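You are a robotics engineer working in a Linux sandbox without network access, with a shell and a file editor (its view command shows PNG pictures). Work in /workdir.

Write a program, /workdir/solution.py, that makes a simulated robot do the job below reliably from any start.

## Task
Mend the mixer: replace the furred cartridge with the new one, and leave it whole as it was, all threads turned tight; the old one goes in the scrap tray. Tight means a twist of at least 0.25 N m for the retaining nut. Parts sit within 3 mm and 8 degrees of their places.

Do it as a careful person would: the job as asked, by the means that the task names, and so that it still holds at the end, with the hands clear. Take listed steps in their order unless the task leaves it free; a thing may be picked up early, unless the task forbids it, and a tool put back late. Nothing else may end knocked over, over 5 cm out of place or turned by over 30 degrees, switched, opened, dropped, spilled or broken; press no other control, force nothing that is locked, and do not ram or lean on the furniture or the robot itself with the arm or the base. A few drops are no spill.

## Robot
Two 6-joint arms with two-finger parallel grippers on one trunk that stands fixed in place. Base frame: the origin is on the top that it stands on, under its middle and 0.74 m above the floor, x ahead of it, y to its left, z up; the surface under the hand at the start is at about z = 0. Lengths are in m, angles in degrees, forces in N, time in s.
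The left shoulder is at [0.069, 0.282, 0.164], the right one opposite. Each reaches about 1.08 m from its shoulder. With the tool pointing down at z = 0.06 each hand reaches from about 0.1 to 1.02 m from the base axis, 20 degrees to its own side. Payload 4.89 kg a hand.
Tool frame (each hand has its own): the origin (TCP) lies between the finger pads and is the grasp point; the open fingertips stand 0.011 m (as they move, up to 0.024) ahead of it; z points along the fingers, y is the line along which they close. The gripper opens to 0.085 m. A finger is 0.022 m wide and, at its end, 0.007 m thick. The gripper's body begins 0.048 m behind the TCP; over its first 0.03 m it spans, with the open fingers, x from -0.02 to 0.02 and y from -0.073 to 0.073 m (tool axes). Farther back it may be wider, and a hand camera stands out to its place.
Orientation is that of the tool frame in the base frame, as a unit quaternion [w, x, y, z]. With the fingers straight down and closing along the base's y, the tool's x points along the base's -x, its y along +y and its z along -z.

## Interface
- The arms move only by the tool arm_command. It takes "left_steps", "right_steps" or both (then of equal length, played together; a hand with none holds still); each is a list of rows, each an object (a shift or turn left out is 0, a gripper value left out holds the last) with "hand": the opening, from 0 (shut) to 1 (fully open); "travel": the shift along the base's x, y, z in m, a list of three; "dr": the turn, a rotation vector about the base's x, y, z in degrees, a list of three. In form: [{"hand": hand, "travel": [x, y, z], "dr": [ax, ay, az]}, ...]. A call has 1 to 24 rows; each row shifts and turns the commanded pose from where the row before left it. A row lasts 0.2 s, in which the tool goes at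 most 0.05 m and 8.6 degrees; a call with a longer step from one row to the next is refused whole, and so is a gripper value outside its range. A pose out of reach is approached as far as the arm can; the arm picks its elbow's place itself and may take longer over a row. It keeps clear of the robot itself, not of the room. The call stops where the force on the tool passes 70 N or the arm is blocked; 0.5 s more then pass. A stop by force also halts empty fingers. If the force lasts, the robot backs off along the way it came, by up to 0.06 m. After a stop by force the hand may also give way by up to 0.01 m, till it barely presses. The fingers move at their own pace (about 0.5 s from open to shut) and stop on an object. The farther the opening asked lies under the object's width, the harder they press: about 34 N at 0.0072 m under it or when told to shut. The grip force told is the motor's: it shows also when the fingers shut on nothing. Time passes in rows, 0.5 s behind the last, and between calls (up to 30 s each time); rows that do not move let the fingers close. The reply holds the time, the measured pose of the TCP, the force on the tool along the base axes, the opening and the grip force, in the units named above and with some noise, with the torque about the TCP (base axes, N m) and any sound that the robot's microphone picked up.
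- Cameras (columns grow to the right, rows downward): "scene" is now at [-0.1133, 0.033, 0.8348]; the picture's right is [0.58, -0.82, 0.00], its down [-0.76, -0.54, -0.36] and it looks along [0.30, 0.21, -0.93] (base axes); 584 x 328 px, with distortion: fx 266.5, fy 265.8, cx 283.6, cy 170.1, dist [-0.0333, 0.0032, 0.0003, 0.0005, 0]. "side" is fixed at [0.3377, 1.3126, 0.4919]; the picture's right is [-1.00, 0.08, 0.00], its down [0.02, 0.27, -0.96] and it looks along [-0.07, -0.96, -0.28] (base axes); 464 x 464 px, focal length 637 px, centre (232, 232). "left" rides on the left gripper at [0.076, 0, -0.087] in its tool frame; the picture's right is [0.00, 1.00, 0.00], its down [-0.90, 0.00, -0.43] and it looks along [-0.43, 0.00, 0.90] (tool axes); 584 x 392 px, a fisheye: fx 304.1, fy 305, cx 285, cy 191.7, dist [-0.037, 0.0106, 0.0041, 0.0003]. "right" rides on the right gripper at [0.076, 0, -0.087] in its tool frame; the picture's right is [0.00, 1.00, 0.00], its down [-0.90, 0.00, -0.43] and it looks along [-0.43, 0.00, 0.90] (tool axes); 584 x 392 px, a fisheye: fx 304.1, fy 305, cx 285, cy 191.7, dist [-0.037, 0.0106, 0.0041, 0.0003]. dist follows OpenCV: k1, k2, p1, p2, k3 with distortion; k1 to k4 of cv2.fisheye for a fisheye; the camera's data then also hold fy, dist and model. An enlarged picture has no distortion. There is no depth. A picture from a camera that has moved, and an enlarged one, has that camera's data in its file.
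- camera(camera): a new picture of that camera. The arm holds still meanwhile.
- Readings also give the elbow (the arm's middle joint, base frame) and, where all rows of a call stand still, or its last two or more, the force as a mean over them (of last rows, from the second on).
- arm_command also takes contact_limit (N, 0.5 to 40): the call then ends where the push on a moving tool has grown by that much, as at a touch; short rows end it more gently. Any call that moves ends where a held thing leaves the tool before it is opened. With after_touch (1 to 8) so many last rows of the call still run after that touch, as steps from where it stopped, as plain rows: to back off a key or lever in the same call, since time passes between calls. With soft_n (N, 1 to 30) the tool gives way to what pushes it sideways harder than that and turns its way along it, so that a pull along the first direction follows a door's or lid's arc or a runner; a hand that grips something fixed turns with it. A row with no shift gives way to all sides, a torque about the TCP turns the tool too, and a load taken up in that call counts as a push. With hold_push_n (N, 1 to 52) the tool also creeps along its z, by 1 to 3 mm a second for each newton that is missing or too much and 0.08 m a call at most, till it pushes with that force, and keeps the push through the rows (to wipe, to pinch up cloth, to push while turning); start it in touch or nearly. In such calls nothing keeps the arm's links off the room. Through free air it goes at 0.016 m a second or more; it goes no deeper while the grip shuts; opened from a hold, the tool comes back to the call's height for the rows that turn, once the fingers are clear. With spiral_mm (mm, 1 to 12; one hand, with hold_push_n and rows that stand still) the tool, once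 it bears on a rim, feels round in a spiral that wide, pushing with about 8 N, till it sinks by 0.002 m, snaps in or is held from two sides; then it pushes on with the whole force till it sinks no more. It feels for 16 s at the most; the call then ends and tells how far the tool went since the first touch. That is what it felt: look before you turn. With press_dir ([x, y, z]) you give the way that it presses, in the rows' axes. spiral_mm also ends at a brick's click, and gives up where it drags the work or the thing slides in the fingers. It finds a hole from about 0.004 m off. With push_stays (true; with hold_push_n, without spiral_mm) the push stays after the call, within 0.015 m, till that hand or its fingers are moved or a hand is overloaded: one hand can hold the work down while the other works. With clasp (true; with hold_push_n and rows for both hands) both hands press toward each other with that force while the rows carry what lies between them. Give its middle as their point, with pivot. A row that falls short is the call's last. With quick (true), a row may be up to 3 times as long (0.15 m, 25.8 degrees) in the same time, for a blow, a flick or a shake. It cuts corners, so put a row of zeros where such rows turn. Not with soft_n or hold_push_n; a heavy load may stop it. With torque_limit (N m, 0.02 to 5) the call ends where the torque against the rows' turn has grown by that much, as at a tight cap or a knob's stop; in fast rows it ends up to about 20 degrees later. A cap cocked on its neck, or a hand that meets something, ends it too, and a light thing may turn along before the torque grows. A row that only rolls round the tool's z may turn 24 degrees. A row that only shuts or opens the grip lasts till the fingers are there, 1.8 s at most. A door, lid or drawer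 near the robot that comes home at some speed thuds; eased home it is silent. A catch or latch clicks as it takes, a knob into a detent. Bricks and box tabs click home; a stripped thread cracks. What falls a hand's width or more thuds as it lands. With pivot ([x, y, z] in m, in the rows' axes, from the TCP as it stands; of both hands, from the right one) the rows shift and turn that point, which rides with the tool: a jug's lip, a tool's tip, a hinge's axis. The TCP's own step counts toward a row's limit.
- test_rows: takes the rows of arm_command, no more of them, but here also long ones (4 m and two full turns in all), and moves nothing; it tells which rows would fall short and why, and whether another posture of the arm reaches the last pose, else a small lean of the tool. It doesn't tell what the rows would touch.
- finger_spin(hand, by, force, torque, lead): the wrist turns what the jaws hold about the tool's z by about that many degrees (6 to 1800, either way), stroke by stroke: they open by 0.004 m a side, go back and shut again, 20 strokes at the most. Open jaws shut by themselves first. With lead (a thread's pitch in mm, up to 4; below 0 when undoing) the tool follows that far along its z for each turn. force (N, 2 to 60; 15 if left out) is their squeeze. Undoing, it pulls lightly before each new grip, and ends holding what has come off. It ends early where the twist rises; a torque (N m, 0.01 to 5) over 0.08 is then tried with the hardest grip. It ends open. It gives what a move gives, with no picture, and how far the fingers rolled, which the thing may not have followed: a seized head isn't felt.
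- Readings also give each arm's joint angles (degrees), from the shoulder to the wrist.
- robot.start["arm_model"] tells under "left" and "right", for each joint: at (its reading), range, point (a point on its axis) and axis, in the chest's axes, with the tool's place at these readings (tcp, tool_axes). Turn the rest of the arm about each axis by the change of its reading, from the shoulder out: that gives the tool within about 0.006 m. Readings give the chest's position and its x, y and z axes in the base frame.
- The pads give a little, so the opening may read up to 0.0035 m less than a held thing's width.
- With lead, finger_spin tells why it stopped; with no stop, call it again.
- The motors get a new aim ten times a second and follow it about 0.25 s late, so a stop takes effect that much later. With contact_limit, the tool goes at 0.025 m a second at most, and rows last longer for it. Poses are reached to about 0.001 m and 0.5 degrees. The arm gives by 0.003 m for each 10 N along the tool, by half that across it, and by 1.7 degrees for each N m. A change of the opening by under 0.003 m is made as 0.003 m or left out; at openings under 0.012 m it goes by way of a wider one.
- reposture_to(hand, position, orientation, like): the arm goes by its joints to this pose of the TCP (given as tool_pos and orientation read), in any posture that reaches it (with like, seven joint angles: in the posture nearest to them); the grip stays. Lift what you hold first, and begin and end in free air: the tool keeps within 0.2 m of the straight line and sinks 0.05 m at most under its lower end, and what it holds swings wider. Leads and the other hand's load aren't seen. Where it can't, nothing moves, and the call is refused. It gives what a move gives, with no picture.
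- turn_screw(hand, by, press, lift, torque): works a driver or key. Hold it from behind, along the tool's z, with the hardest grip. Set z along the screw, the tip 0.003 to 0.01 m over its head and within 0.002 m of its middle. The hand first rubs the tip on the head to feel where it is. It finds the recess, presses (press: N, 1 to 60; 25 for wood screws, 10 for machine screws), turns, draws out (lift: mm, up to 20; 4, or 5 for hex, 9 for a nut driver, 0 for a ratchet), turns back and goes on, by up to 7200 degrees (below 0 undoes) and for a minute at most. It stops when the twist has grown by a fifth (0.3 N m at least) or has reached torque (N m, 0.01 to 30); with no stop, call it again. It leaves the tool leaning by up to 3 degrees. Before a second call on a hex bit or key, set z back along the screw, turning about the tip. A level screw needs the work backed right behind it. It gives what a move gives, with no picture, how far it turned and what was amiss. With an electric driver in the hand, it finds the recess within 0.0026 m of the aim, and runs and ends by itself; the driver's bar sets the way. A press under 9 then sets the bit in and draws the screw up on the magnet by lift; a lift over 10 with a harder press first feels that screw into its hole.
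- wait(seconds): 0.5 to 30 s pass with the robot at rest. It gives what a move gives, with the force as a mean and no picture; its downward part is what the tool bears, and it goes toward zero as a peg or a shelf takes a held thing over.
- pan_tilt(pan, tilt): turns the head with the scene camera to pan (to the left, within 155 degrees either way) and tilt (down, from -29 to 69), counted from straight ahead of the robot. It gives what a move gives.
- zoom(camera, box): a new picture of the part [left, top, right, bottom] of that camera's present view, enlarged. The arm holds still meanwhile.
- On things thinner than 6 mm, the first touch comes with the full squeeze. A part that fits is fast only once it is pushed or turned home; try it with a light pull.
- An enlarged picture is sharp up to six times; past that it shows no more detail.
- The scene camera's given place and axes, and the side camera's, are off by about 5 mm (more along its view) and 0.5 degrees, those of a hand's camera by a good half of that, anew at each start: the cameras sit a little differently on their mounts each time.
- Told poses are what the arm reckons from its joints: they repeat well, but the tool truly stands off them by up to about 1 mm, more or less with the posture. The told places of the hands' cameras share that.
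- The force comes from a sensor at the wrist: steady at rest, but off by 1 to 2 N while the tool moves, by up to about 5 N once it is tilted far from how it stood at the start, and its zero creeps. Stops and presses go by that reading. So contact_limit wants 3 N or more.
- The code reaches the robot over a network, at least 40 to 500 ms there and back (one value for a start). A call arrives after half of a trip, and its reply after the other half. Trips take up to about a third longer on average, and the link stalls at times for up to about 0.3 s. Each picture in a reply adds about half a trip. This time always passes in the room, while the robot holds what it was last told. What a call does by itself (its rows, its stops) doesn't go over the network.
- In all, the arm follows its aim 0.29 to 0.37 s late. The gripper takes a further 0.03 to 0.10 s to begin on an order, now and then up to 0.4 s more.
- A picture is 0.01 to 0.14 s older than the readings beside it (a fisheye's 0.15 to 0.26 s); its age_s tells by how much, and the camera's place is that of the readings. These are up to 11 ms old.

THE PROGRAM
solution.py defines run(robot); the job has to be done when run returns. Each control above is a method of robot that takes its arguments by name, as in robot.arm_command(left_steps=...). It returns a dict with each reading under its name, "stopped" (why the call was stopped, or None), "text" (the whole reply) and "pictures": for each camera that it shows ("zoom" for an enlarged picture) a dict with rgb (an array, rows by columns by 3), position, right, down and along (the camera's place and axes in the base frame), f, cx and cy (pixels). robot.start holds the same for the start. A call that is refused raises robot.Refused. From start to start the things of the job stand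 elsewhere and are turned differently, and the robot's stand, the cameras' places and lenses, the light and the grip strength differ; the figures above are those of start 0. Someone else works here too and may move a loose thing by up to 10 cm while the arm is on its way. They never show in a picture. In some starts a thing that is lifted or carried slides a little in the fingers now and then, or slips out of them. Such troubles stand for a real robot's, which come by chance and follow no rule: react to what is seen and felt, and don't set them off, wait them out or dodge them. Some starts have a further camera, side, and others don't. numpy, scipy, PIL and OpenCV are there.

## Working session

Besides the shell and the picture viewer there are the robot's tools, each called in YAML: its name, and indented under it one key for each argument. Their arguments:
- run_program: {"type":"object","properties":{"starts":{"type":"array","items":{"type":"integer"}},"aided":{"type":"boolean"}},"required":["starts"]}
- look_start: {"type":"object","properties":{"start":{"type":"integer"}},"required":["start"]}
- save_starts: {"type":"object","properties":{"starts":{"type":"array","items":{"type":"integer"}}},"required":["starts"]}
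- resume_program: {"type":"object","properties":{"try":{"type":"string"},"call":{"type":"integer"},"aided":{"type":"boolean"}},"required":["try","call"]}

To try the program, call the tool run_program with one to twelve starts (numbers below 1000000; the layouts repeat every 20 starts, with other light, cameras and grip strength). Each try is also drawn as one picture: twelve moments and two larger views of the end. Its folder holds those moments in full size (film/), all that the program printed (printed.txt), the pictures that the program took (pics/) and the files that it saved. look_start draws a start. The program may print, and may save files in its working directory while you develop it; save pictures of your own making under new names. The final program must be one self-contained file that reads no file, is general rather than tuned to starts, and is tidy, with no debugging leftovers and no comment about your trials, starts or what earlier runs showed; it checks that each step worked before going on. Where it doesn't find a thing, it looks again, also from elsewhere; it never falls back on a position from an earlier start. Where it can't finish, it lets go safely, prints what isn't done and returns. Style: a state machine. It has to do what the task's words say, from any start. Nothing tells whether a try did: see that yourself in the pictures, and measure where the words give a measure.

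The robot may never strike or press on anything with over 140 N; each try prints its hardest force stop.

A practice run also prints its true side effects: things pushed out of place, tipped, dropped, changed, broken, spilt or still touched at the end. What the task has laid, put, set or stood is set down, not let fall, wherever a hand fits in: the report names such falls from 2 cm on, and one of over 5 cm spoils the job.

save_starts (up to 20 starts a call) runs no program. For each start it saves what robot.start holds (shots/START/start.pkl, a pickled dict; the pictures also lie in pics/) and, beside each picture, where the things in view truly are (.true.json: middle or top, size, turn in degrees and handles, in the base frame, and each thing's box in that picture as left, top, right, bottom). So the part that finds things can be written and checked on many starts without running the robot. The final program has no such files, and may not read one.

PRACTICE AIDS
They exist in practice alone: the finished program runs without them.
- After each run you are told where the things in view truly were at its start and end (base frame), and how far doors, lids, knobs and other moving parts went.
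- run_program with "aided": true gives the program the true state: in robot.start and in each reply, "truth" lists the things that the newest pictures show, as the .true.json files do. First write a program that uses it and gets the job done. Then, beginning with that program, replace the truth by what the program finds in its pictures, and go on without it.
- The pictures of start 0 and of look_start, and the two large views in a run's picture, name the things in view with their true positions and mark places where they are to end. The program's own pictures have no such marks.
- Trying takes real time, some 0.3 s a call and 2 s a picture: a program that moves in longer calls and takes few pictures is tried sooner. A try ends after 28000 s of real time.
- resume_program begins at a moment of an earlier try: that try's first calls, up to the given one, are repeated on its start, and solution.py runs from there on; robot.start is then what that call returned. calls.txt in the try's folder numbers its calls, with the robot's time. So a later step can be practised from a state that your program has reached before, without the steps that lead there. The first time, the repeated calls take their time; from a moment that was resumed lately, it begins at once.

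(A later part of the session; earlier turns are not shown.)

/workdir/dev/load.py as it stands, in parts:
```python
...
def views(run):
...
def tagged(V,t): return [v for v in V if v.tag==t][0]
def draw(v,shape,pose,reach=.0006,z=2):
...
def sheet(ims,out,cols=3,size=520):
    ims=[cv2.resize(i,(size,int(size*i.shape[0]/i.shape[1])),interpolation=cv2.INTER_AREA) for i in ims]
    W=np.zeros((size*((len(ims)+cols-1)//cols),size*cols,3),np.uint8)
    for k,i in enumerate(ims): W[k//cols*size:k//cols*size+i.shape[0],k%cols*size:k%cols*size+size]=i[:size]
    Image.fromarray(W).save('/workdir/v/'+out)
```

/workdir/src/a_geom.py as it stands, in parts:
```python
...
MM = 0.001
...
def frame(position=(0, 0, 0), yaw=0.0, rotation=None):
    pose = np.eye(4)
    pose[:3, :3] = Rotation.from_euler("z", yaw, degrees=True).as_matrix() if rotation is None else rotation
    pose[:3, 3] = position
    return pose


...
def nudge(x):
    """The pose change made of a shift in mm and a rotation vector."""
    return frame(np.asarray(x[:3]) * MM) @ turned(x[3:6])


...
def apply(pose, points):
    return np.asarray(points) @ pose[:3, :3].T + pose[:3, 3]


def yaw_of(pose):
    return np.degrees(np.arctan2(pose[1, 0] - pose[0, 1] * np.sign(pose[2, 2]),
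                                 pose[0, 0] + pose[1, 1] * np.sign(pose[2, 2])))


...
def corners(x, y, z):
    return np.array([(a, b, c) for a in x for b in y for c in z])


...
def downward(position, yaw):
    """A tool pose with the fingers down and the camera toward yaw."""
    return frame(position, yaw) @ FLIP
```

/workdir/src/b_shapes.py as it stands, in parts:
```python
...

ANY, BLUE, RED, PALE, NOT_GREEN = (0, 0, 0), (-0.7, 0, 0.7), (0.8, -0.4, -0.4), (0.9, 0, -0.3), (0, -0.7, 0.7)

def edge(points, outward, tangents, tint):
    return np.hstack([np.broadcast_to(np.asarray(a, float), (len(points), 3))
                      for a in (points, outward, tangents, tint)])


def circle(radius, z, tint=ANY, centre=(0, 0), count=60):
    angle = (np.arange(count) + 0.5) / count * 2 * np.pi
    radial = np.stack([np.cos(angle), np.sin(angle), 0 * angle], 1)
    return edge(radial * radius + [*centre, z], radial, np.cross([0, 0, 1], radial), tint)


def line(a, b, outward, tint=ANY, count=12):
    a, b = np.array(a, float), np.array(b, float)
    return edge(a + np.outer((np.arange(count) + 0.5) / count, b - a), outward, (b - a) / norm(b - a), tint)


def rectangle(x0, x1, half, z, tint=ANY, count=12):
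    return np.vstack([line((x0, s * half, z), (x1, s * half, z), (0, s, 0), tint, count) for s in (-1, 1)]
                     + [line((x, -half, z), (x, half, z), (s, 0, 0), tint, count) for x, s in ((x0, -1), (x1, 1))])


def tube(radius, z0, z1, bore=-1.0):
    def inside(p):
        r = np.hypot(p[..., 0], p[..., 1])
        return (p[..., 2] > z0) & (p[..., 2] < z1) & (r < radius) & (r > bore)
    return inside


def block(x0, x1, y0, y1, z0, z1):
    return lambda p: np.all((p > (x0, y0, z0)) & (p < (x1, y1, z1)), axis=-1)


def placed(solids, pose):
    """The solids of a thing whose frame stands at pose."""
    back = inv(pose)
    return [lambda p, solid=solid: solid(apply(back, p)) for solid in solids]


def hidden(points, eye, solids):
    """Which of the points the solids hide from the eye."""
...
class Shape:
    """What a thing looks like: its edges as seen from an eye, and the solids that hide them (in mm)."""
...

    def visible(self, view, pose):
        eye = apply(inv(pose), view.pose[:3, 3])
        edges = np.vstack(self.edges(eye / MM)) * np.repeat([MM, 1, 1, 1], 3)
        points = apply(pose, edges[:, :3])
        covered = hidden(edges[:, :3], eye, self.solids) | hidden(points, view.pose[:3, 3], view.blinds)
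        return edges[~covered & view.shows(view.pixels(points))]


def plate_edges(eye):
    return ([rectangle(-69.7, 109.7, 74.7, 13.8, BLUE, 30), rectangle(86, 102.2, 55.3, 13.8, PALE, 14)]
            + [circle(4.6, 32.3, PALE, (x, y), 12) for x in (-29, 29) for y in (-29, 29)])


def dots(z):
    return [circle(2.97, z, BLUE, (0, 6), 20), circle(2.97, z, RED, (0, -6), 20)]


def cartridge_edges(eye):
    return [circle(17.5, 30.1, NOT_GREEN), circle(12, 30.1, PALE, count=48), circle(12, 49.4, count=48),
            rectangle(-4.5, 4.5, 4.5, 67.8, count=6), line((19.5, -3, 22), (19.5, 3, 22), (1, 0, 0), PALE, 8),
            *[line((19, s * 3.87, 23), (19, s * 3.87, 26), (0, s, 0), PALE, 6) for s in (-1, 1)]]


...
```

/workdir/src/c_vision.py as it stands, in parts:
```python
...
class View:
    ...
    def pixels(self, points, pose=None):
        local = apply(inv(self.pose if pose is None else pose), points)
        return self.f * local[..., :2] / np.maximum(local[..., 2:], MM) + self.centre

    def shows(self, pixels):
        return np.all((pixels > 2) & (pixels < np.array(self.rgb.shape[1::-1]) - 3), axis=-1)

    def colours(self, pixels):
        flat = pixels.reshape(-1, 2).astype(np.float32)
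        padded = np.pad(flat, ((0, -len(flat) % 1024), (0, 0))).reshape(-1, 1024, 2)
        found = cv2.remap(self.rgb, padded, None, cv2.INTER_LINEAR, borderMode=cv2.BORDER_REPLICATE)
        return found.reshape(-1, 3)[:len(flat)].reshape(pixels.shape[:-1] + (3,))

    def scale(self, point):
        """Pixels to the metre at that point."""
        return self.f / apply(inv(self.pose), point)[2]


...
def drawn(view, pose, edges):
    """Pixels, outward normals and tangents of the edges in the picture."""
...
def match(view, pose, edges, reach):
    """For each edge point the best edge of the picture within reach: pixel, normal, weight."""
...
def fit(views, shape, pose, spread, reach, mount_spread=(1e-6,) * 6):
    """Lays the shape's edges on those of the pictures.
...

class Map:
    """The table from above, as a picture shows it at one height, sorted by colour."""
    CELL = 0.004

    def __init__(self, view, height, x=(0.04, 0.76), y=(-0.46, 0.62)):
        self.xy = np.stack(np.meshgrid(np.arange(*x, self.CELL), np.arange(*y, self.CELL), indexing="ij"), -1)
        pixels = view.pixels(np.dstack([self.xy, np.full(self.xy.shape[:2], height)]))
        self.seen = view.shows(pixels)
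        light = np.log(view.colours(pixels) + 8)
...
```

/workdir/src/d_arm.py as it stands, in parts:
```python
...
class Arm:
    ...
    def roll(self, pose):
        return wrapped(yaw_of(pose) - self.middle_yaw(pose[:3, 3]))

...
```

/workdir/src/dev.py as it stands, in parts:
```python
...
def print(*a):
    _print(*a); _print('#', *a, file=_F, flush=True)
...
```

```bash
cd /workdir; python3 - <<'E'
s=open('src/b_shapes.py').read()
s=s.replace('''def tube(radius''','''def shoulder(radius, top, bend, eye, tint=ANY):
    """The outline of a cylinder's rounded upper edge."""
    rows = circle(radius - bend, top - bend, tint)
    aside, above = np.sum((eye - rows[:, :3]) * rows[:, 3:6], 1), eye[2] - rows[:, 2]
    slope = np.arctan2(above, aside) - np.arccos(bend / np.hypot(aside, above))
    rows[:, 3:6] = rows[:, 3:6] * np.cos(slope)[:, None] + np.outer(np.sin(slope), (0, 0, 1))
    rows[:, :3] += bend * rows[:, 3:6]
    return rows[slope > 0]


def flanks(radius, z0, z1, eye, tint=ANY, count=6):
    """The outline of a cylinder's sides."""
    aside = np.arccos(min(1.0, radius / np.hypot(*eye[:2])))
    outward = [np.array([np.cos(a), np.sin(a), 0]) for a in np.arctan2(eye[1], eye[0]) + np.array([-aside, aside])]
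    return np.vstack([line(out * radius + (0, 0, z0), out * radius + (0, 0, z1), out, tint, count) for out in outward])


def facing(rows, eye, sign=1):
    """The edges whose outer side faces the eye, or with sign -1 faces away from it."""
    return rows[sign * np.sum((eye - rows[:, :3]) * rows[:, 3:6], 1) > 0]


def tube(radius''',1)
open('src/b_shapes.py','w').write(s)
E
cat > dev/geo3.py <<'E'
from load import *
from scipy.optimize import least_squares
V=views('021')
GRIP=dict(lever=.0256,dome=.028,nut=.024,ring=.0245,old=.057)
def M_ring(g): return Shape(lambda e:[facing(circle(g['r'],g['z'],BLUE),e,-1),facing(circle(g['r'],g['z0'],BLUE),e),facing(circle(g['ri'],g['zi'],tuple(-np.array(BLUE)),count=48),e),facing(circle(g['ri'],g['zi0'],tuple(-np.array(BLUE)),count=48),e,-1)],[])
def M_nut(g): return Shape(lambda e:[facing(circle(g['r'],g['z']),e,-1),facing(circle(g['r'],g['z0']),e),circle(g['ri'],g['zi'],count=48)],[])
def M_dome(g): return Shape(lambda e:[shoulder(g['r'],g['z'],g['b'],e),facing(circle(g['r'],g['z0']),e),circle(g['ri'],g['zi'],count=60),flanks(g['r'],2,20,e)],[])
def M_lever(g): return Shape(lambda e:[shoulder(g['r'],g['z'],g['b'],e),*dots(g['dz']),*[line((30,s*g['w0'],g['h0']),(80,s*g['w1'],g['h1']),(0,s,0),count=16) for s in (-1,1)]],[])
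def M_old(g): return Shape(lambda e:[facing(circle(g['r'],g['z']),e,-1),facing(circle(g['r'],g['z0']),e),circle(g['n'],g['nz'],count=48),line((-4.5,-3,g['sz']),(-4.5,3,g['sz']),(-1,0,0),count=6)],[tube(11.5,0,49),block(-4.2,4.2,-4.2,4.2,0,67)])
P=dict(ring=(M_ring,dict(r=16.5,z=7.5,z0=.3,ri=12.6,zi=7.8,zi0=.3)),nut=(M_nut,dict(r=23.3,z=21.5,z0=.5,ri=12.8,zi=22)),
 dome=(M_dome,dict(r=26,z=32.5,b=10,z0=.1,ri=13,zi=32.5)),lever=(M_lever,dict(r=24,z=25,b=8,dz=25.3,w0=13,w1=12,h0=24,h1=29)),old=(M_old,dict(r=17.5,z=30,z0=.3,n=12,nz=49.4,sz=67.8)))
ims=[]
for name in sys.argv[1:]:
    M,G=P[name];keys=list(G)
    vs=[tagged(V,'laid '+name),tagged(V,f'held {name} off')]
    base=[vs[0].meta['pose'],vs[1].tool@inv(downward((0,0,GRIP[name]),0))]
    x=np.r_[np.zeros(12),[G[k] for k in keys]].astype(float);x0=x.copy()
    sig=np.r_[1,1,.3,.1,.1,1,.5,.3,.5,.3,.3,1,[1.5]*len(keys)]
    for reach in (.003,.002,.0015,.001,.001,.0007,.0007):
        def parts(x): return [(base[i]@nudge(x[6*i:6*i+6]),M(dict(zip(keys,x[12:])))) for i in (0,1)]
        F=[]
        for v,(pose,sh) in zip(vs,parts(x)):
            eye=apply(inv(pose),v.pose[:3,3]);E=np.vstack(sh.edges(eye/MM))*np.repeat([MM,1,1,1],3)
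            vis=~(hidden(E[:,:3],eye,sh.solids)|hidden(apply(pose,E[:,:3]),v.pose[:3,3],v.blinds))&v.shows(v.pixels(apply(pose,E[:,:3])))
            m=match(v,pose,E,reach);F.append((eye,len(E),m[0],m[1],m[2]*vis))
        def res(x):
            r=[]
            for v,(pose,sh),(eye,n,q,nn,w) in zip(vs,parts(x),F):
                E=np.vstack(sh.edges(eye/MM))[:n,:3]*MM
                if len(E)<n: E=np.vstack([E,E[-1:].repeat(n-len(E),0)])
                r.append(np.sum((v.pixels(apply(pose,E))-q)*nn,1)*w/v.scale(pose[:3,3])/MM)
            r=np.concatenate(r);f=reach*300
            return np.r_[np.sign(r)*f*np.sqrt(np.log1p((r/f)**2))*3,(x-x0)/sig]
        x=least_squares(res,x).x
    print(name,x[:6],x[6:12],{k:round(v,2) for k,v in zip(keys,x[12:].tolist())})
    ims+=[draw(v,sh,pose) for v,(pose,sh) in zip(vs,parts(x))]
sheet(ims,'g3.png',4,440)
E
cd dev; python3 geo3.py ring nut dome lever old
```

```text
ring [-0.37  -0.144  0.037 -0.001 -0.001 -0.   ] [-0.447  0.015  0.233  0.061  0.006  0.   ] {'r': 17.15, 'z': 8.29, 'z0': 1.12, 'ri': 12.49, 'zi': 7.87, 'zi0': 1.59}
nut [-0.084 -0.341 -0.041  0.002 -0.004 -0.   ] [-0.184  0.101  0.46   0.018  0.064  0.   ] {'r': 23.35, 'z': 22.8, 'z0': 0.9, 'ri': 13.04, 'zi': 23.07}
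dome [-0.842  0.166  0.131 -0.009 -0.035 -0.   ] [-0.3    0.045 -0.167 -0.108  0.02  -0.   ] {'r': 26.51, 'z': 34.24, 'b': 11.08, 'z0': -0.3, 'ri': 13.5, 'zi': 32.68}
lever [-0.697 -0.046 -0.132  0.006  0.001  0.454] [ 0.03  -0.033  0.389 -0.123 -0.146  0.483] {'r': 23.28, 'z': 24.91, 'b': 6.4, 'dz': 24.91, 'w0': 10.47, 'w1': 10.57, 'h0': 24.45, 'h1': 28.98}
old [ 0.2    0.122  0.074 -0.023  0.012  0.011] [-0.027  0.05  -0.351 -0.001 -0.16   0.023] {'r': 17.55, 'z': 29.84, 'z0': 0.37, 'n': 12.05, 'nz': 48.61, 'sz': 67.26}
```

View /workdir/v/g3.png

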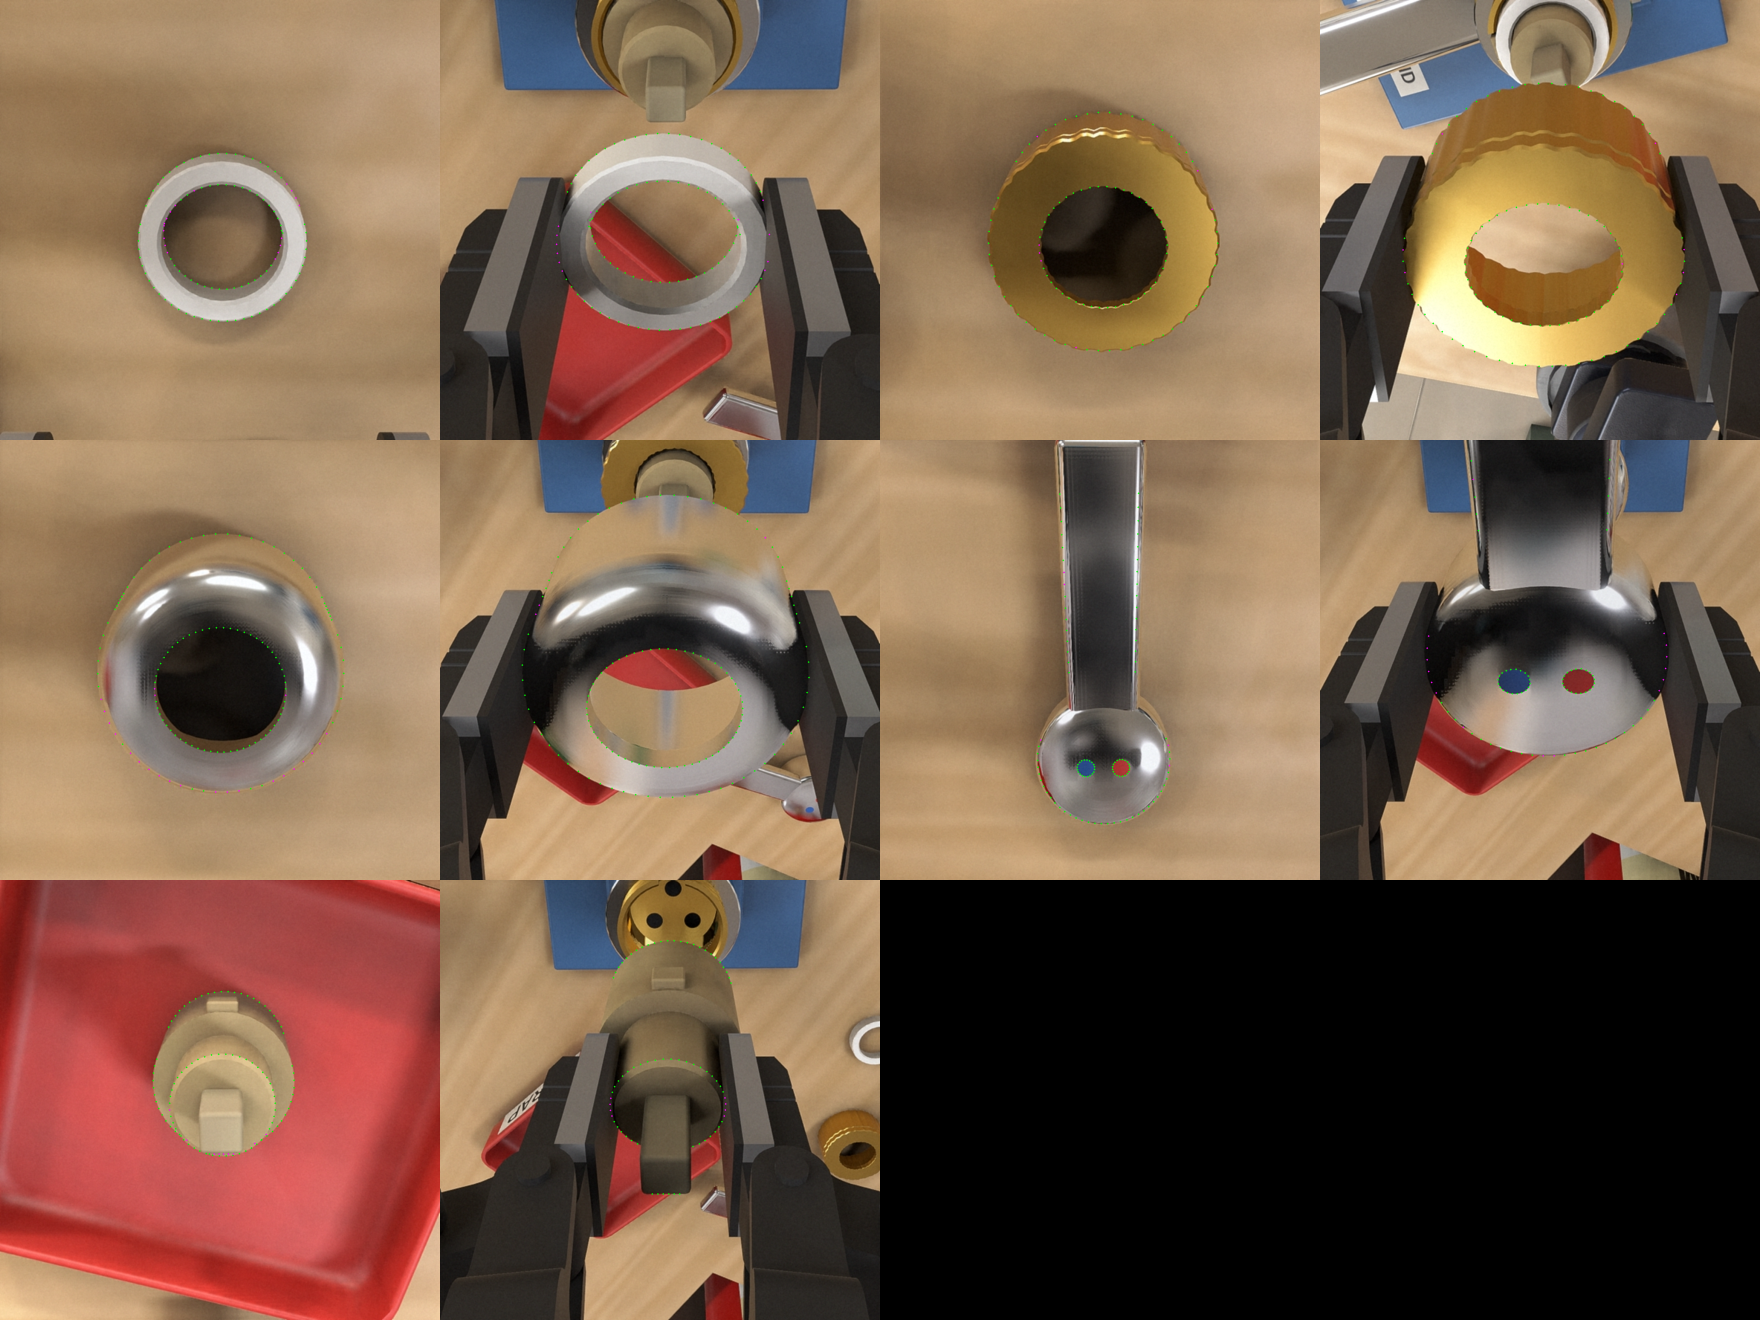

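```bash
cd /workdir; python3 - <<'E'
s=open('src/b_shapes.py').read()
s=s.replace('''ANY, BLUE, RED, PALE, NOT_GREEN = (0, 0, 0), (-0.7, 0, 0.7), (0.8, -0.4, -0.4), (0.9, 0, -0.3), (0, -0.7, 0.7)''',
'''ANY, BLUE, WARM, RED = (0, 0, 0), (-0.7, 0, 0.7), (0.7, 0, -0.7), (0.8, -0.4, -0.4)
PALE, NOT_GREEN = (0.9, 0, -0.3), (0, -0.7, 0.7)''')
i=s.index('def cartridge_edges')
s=s[:i]+'''def lever_edges(eye):
    return [shoulder(23.3, 25.1, 6.4, eye), *dots(25.1),
            *[line((30, s * 10.5, 24.6), (80, s * 10.5, 29.1), (0, s, 0), count=10) for s in (-1, 1)]]


def dome_edges(eye):
    return [shoulder(26.4, 34.0, 11, eye), flanks(26.4, 2, 20, eye), facing(circle(26.4, -0.3), eye), circle(13.5, 32.6)]


def nut_edges(eye):
    return [facing(circle(23.35, 22.8), eye, -1), facing(circle(23.35, 0.9), eye), circle(13.05, 23.1, count=48)]


def ring_edges(eye):
    return [facing(circle(17.15, 8.3, BLUE), eye, -1), facing(circle(17.15, 1.1, BLUE), eye),
            facing(circle(12.5, 7.9, WARM, count=48), eye), facing(circle(12.5, 1.6, WARM, count=48), eye, -1)]


def old_edges(eye):
    return [facing(circle(17.55, 29.9), eye, -1), facing(circle(17.55, 0.4), eye), circle(12.05, 48.8, count=48),
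            rectangle(-4.5, 4.5, 4.5, 67.5, count=4)]


def new_edges(eye):
    return [circle(17.5, 30.1, NOT_GREEN), circle(12, 30.1, PALE, count=48), circle(12, 49.4, count=48),
            rectangle(-4.5, 4.5, 4.5, 67.8, count=6), line((19.5, -3, 22), (19.5, 3, 22), (1, 0, 0), PALE, 8),
            *[line((19, s * 3.87, 23), (19, s * 3.87, 26), (0, s, 0), PALE, 6) for s in (-1, 1)]]


TAP = [tube(32, 30, 45), tube(28, 30, 150), block(0, 122, -18, 18, 70, 112)]
HANDLE = [tube(25, 150, 175.5), block(15, 96, -16, 16, 160, 188)]
CARTRIDGE = [tube(17.1, 0, 29.6), tube(11.6, 0, 48.6), block(-4.2, 4.2, -4.2, 4.2, 0, 67.2)]
PLATE = Shape(plate_edges, TAP)
WHOLE_MIXER = Shape(lambda eye: plate_edges(eye) + dots(176.3), TAP + HANDLE)
SHAPES = dict(lever=Shape(lever_edges, []), dome=Shape(dome_edges, []), nut=Shape(nut_edges, []), ring=Shape(ring_edges, []),
              old=Shape(old_edges, CARTRIDGE), new=Shape(new_edges, CARTRIDGE))
'''
open('src/b_shapes.py','w').write(s)
s=open('src/c_vision.py').read()
s=s.replace('''class Map:''','''def slope_field(view, tint, blur):
    """For each pixel the direction in which the tint grows; for ANY, that of the strongest change, its angle doubled."""
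    smooth = cv2.GaussianBlur(view.rgb, (0, 0), blur)
    slope = (cv2.Sobel(smooth, -1, 1, 0) + 1j * cv2.Sobel(smooth, -1, 0, 1)) * blur / 8
    if np.any(tint):
        slope = slope @ np.float32(tint)
        return slope / np.sqrt(np.abs(slope) ** 2 + 2.0 ** 2)
    return np.sum(slope ** 2, -1) / (np.sum(np.abs(slope) ** 2, -1) + 3 * 2.0 ** 2)


def search(view, shape, poses, half, step=1.5 * MM, tile=0.04):
    """Tries the shape at all level shifts of these poses, up to half either way; gives the best poses, best first."""
    blur = max(1.0, 0.6 * step * view.scale(poses[0][:3, 3]))
    tiles = int(np.ceil(half / tile))
    grid = np.arange(-half / tiles, half / tiles + step / 2, step)
    shifts = corners(grid, grid, (0,))
    local = (shifts @ view.pose[:3, :3]).astype(np.float32)
    middles = (np.arange(tiles) * 2 + 1) * half / tiles - half
    size, fields, found = np.array(view.rgb.shape[1::-1]), {}, []
    for pose in [frame(middle) @ pose for middle in corners(middles, middles, (0,)) for pose in poses]:
        edges = shape.visible(view, pose, whole=True)
        normals = drawn(view, pose, edges)[1] @ [1, 1j]
        points = apply(inv(view.pose) @ pose, edges[:, :3]).astype(np.float32) + local[:, None]
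        pixels = np.rint(view.f * points[..., :2] / points[..., 2:] + view.centre).astype(int)
        pixels = np.clip(pixels, 0, size - 1)
        score = np.zeros(len(shifts))
        for tint in map(tuple, np.unique(edges[:, 9:], axis=0)):
            if tint not in fields:
                fields[tint] = slope_field(view, tint, blur)
            these = np.all(edges[:, 9:] == tint, 1)
            wanted = -normals[these] if np.any(tint) else normals[these] ** 2
            score += np.real(fields[tint][pixels[:, these, 1], pixels[:, these, 0]] @ np.conj(wanted))
        found.append((score.max() / len(edges), frame(shifts[np.argmax(score)]) @ pose))
    return sorted(found, key=lambda f: -f[0])


class Map:''')
open('src/c_vision.py','w').write(s)
s=open('src/b_shapes.py').read()
s=s.replace('''    def visible(self, view, pose):
        eye = apply(inv(pose), view.pose[:3, 3])
        edges = np.vstack(self.edges(eye / MM)) * np.repeat([MM, 1, 1, 1], 3)
        points = apply(pose, edges[:, :3])
        covered = hidden(edges[:, :3], eye, self.solids) | hidden(points, view.pose[:3, 3], view.blinds)
        return edges[~covered & view.shows(view.pixels(points))]
''','''    def visible(self, view, pose, whole=False):
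        """The edges that the picture can show; with whole, all that the thing itself does not hide."""
        eye = apply(inv(pose), view.pose[:3, 3])
        edges = np.vstack(self.edges(eye / MM)) * np.repeat([MM, 1, 1, 1], 3)
        edges = edges[~hidden(edges[:, :3], eye, self.solids)]
        if whole:
            return edges
        points = apply(pose, edges[:, :3])
        return edges[~hidden(points, view.pose[:3, 3], view.blinds) & view.shows(view.pixels(points))]
''')
open('src/b_shapes.py','w').write(s)
E
cat > dev/t2.py <<'E'
from load import *
V=views('021');ims=[]
for tag,name,z,half,yaws in [('wide new','new',.004,.06,range(0,360,10)),('table new','new',.004,.02,range(0,360,10)),('laid lever','lever',0,.03,range(0,360,10)),('laid dome','dome',0,.03,[0]),('laid nut','nut',0,.03,[0]),('laid ring','ring',0,.03,[0]),('laid old','old',.004,.03,[0]),
   ('scrap','lever',0,.15,range(0,360,10)),('scrap','nut',0,.15,[0]),('scrap','dome',0,.15,[0]),('scrap','ring',0,.15,[0]),('laid nut','dome',0,.03,[0]),('laid dome','nut',0,.03,[0]),('laid dome','ring',0,.03,[0])]:
    v=tagged(V,tag);t=time.time();P=v.meta['pose']
    F=search(v,SHAPES[name],[frame([*P[:2,3]+.007,z],y) for y in yaws],half)
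    t=time.time()-t
    P,q,_=fit([v],SHAPES[name],F[0][1],(2,2,.3,.1,.1,6),.002)
    print(tag,name,np.array([f[0] for f in F[:4]]),'q',round(q,2),P[:3,3]*1000,round(yaw_of(P),1),round(t,1))
    ims.append(draw(v,SHAPES[name],P))
sheet(ims[:2]+ims[7:9],'t2.png',4,440)
E
cd dev; python3 t2.py
```

```text
wide new new [0.875 0.866 0.855 0.818] q 0.9 [272.01  379.05    4.244] 5.4 2.2
table new new [0.91  0.907 0.878 0.865] q 0.94 [271.737 378.72    4.083] -87.2 0.4
laid lever lever [0.917 0.753 0.705 0.641] q 0.98 [484.766 -95.531  -0.241] -179.6 0.4
laid dome dome [0.859] q 0.93 [512.828  84.113   0.308] -0.0 0.0
laid nut nut [0.914] q 0.95 [467.951 -11.959  -0.028] 0.0 0.0
laid ring ring [0.929] q 0.84 [429.061  64.646   0.052] -0.0 0.0
laid old old [0.851] q 0.91 [304.299 -99.816   3.981] -0.8 0.0
scrap lever [0.494 0.478 0.467 0.462] q 0.22 [410.994  51.876  -0.033] 99.4 6.8
scrap nut [0.539 0.38  0.359 0.298] q 0.31 [415.765  50.66   -0.041] 0.0 0.2
scrap dome [0.621 0.544 0.362 0.291] q 0.14 [463.331 -15.085   0.028] 0.0 0.3
scrap ring [0.35  0.316 0.285 0.261] q 0.16 [ 337.485 -153.173   -0.012] 0.0 0.2
laid nut dome [0.575] q 0.23 [463.955 -10.069  -0.01 ] 0.0 0.1
laid dome nut [0.733] q 0.49 [516.083  83.676   0.084] -0.0 0.0
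laid dome ring [0.287] q 0.07 [510.953  90.525   0.003] 0.0 0.0
```

```bash
cd /workdir; python3 - <<'E'
s=open('src/b_shapes.py').read()
s=s.replace('''def new_edges(eye):
    return [circle(17.5, 30.1, NOT_GREEN), circle(12, 30.1, PALE, count=48), circle(12, 49.4, count=48),
            rectangle(-4.5, 4.5, 4.5, 67.8, count=6), line((19.5, -3, 22), (19.5, 3, 22), (1, 0, 0), PALE, 8),
            *[line((19, s * 3.87, 23), (19, s * 3.87, 26), (0, s, 0), PALE, 6) for s in (-1, 1)]]
''','''def lug_edges(eye):
    return [line((19.5, -3, 22), (19.5, 3, 22), (1, 0, 0), PALE, 8),
            *[line((19, s * 3.87, 23), (19, s * 3.87, 26), (0, s, 0), PALE, 6) for s in (-1, 1)]]


def new_edges(eye):
    return [circle(17.5, 30.1, NOT_GREEN), circle(12, 30.1, PALE, count=48), circle(12, 49.4, count=48),
            rectangle(-4.5, 4.5, 4.5, 67.8, count=6), *lug_edges(eye)]
''')
open('src/b_shapes.py','w').write(s)
s=open('src/c_vision.py').read()
s=s.replace('''class Map:''','''def find_lug(view, pose):
    """The new cartridge's pose turned to where its pale lug shows, or None."""
    bulk = placed([tube(0.0178, 0, 0.0305), tube(0.013, 0, 0.0505), tube(0.008, 0, 0.069)], pose) + view.blinds
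    yaws = np.arange(0, 360, 3)
    points = np.array([apply(pose @ frame(yaw=yaw), (0.0195, 0, 0.0255)) for yaw in yaws])
    pale = np.where(hidden(points, view.pose[:3, 3], bulk), np.nan, view.colours(view.pixels(points)) @ (1, 0, 0))
    lug = np.mean([np.roll(pale, k) for k in range(-2, 3)], 0)
    beside = np.fmax(np.roll(pale, 7), np.roll(pale, -7))
    score = np.nan_to_num(lug - beside)
    return pose @ frame(yaw=yaws[np.argmax(score)]) if score.max() > 25 else None


class Map:''')
open('src/c_vision.py','w').write(s)
E
cat > dev/t2.py <<'E'
from load import *
V=views('021');ims=[]
for tag,name,z,half,yaws in [('wide new','new',.004,.06,[0,30,60]),('table new','new',.004,.02,[0,30,60])]:
    v=tagged(V,tag);t=time.time();P=v.meta['pose']
    F=search(v,SHAPES[name],[frame([*P[:2,3]+.007,z],y) for y in yaws],half)
    P,q,_=fit([v],SHAPES[name],F[0][1],(2,2,.3,.1,.1,6),.002)
    P=find_lug(v,P);print(yaw_of(P))
    P,q,_=fit([v],SHAPES[name],P,(2,2,.3,.1,.1,6),.0015)
    print(tag,name,np.array([f[0] for f in F[:4]]),'q',round(q,2),P[:3,3]*1000,round(yaw_of(P),1),round(time.time()-t,1))
E
cd dev; python3 t2.py
```

```text
-176.97229456145854
wide new new [0.855 0.818 0.72  0.298] q 0.92 [271.987 379.067   4.367] -176.5 0.3
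-175.35338684370745
table new new [0.743 0.68  0.654] q 0.85 [271.727 378.733   4.136] -177.2 0.2
```

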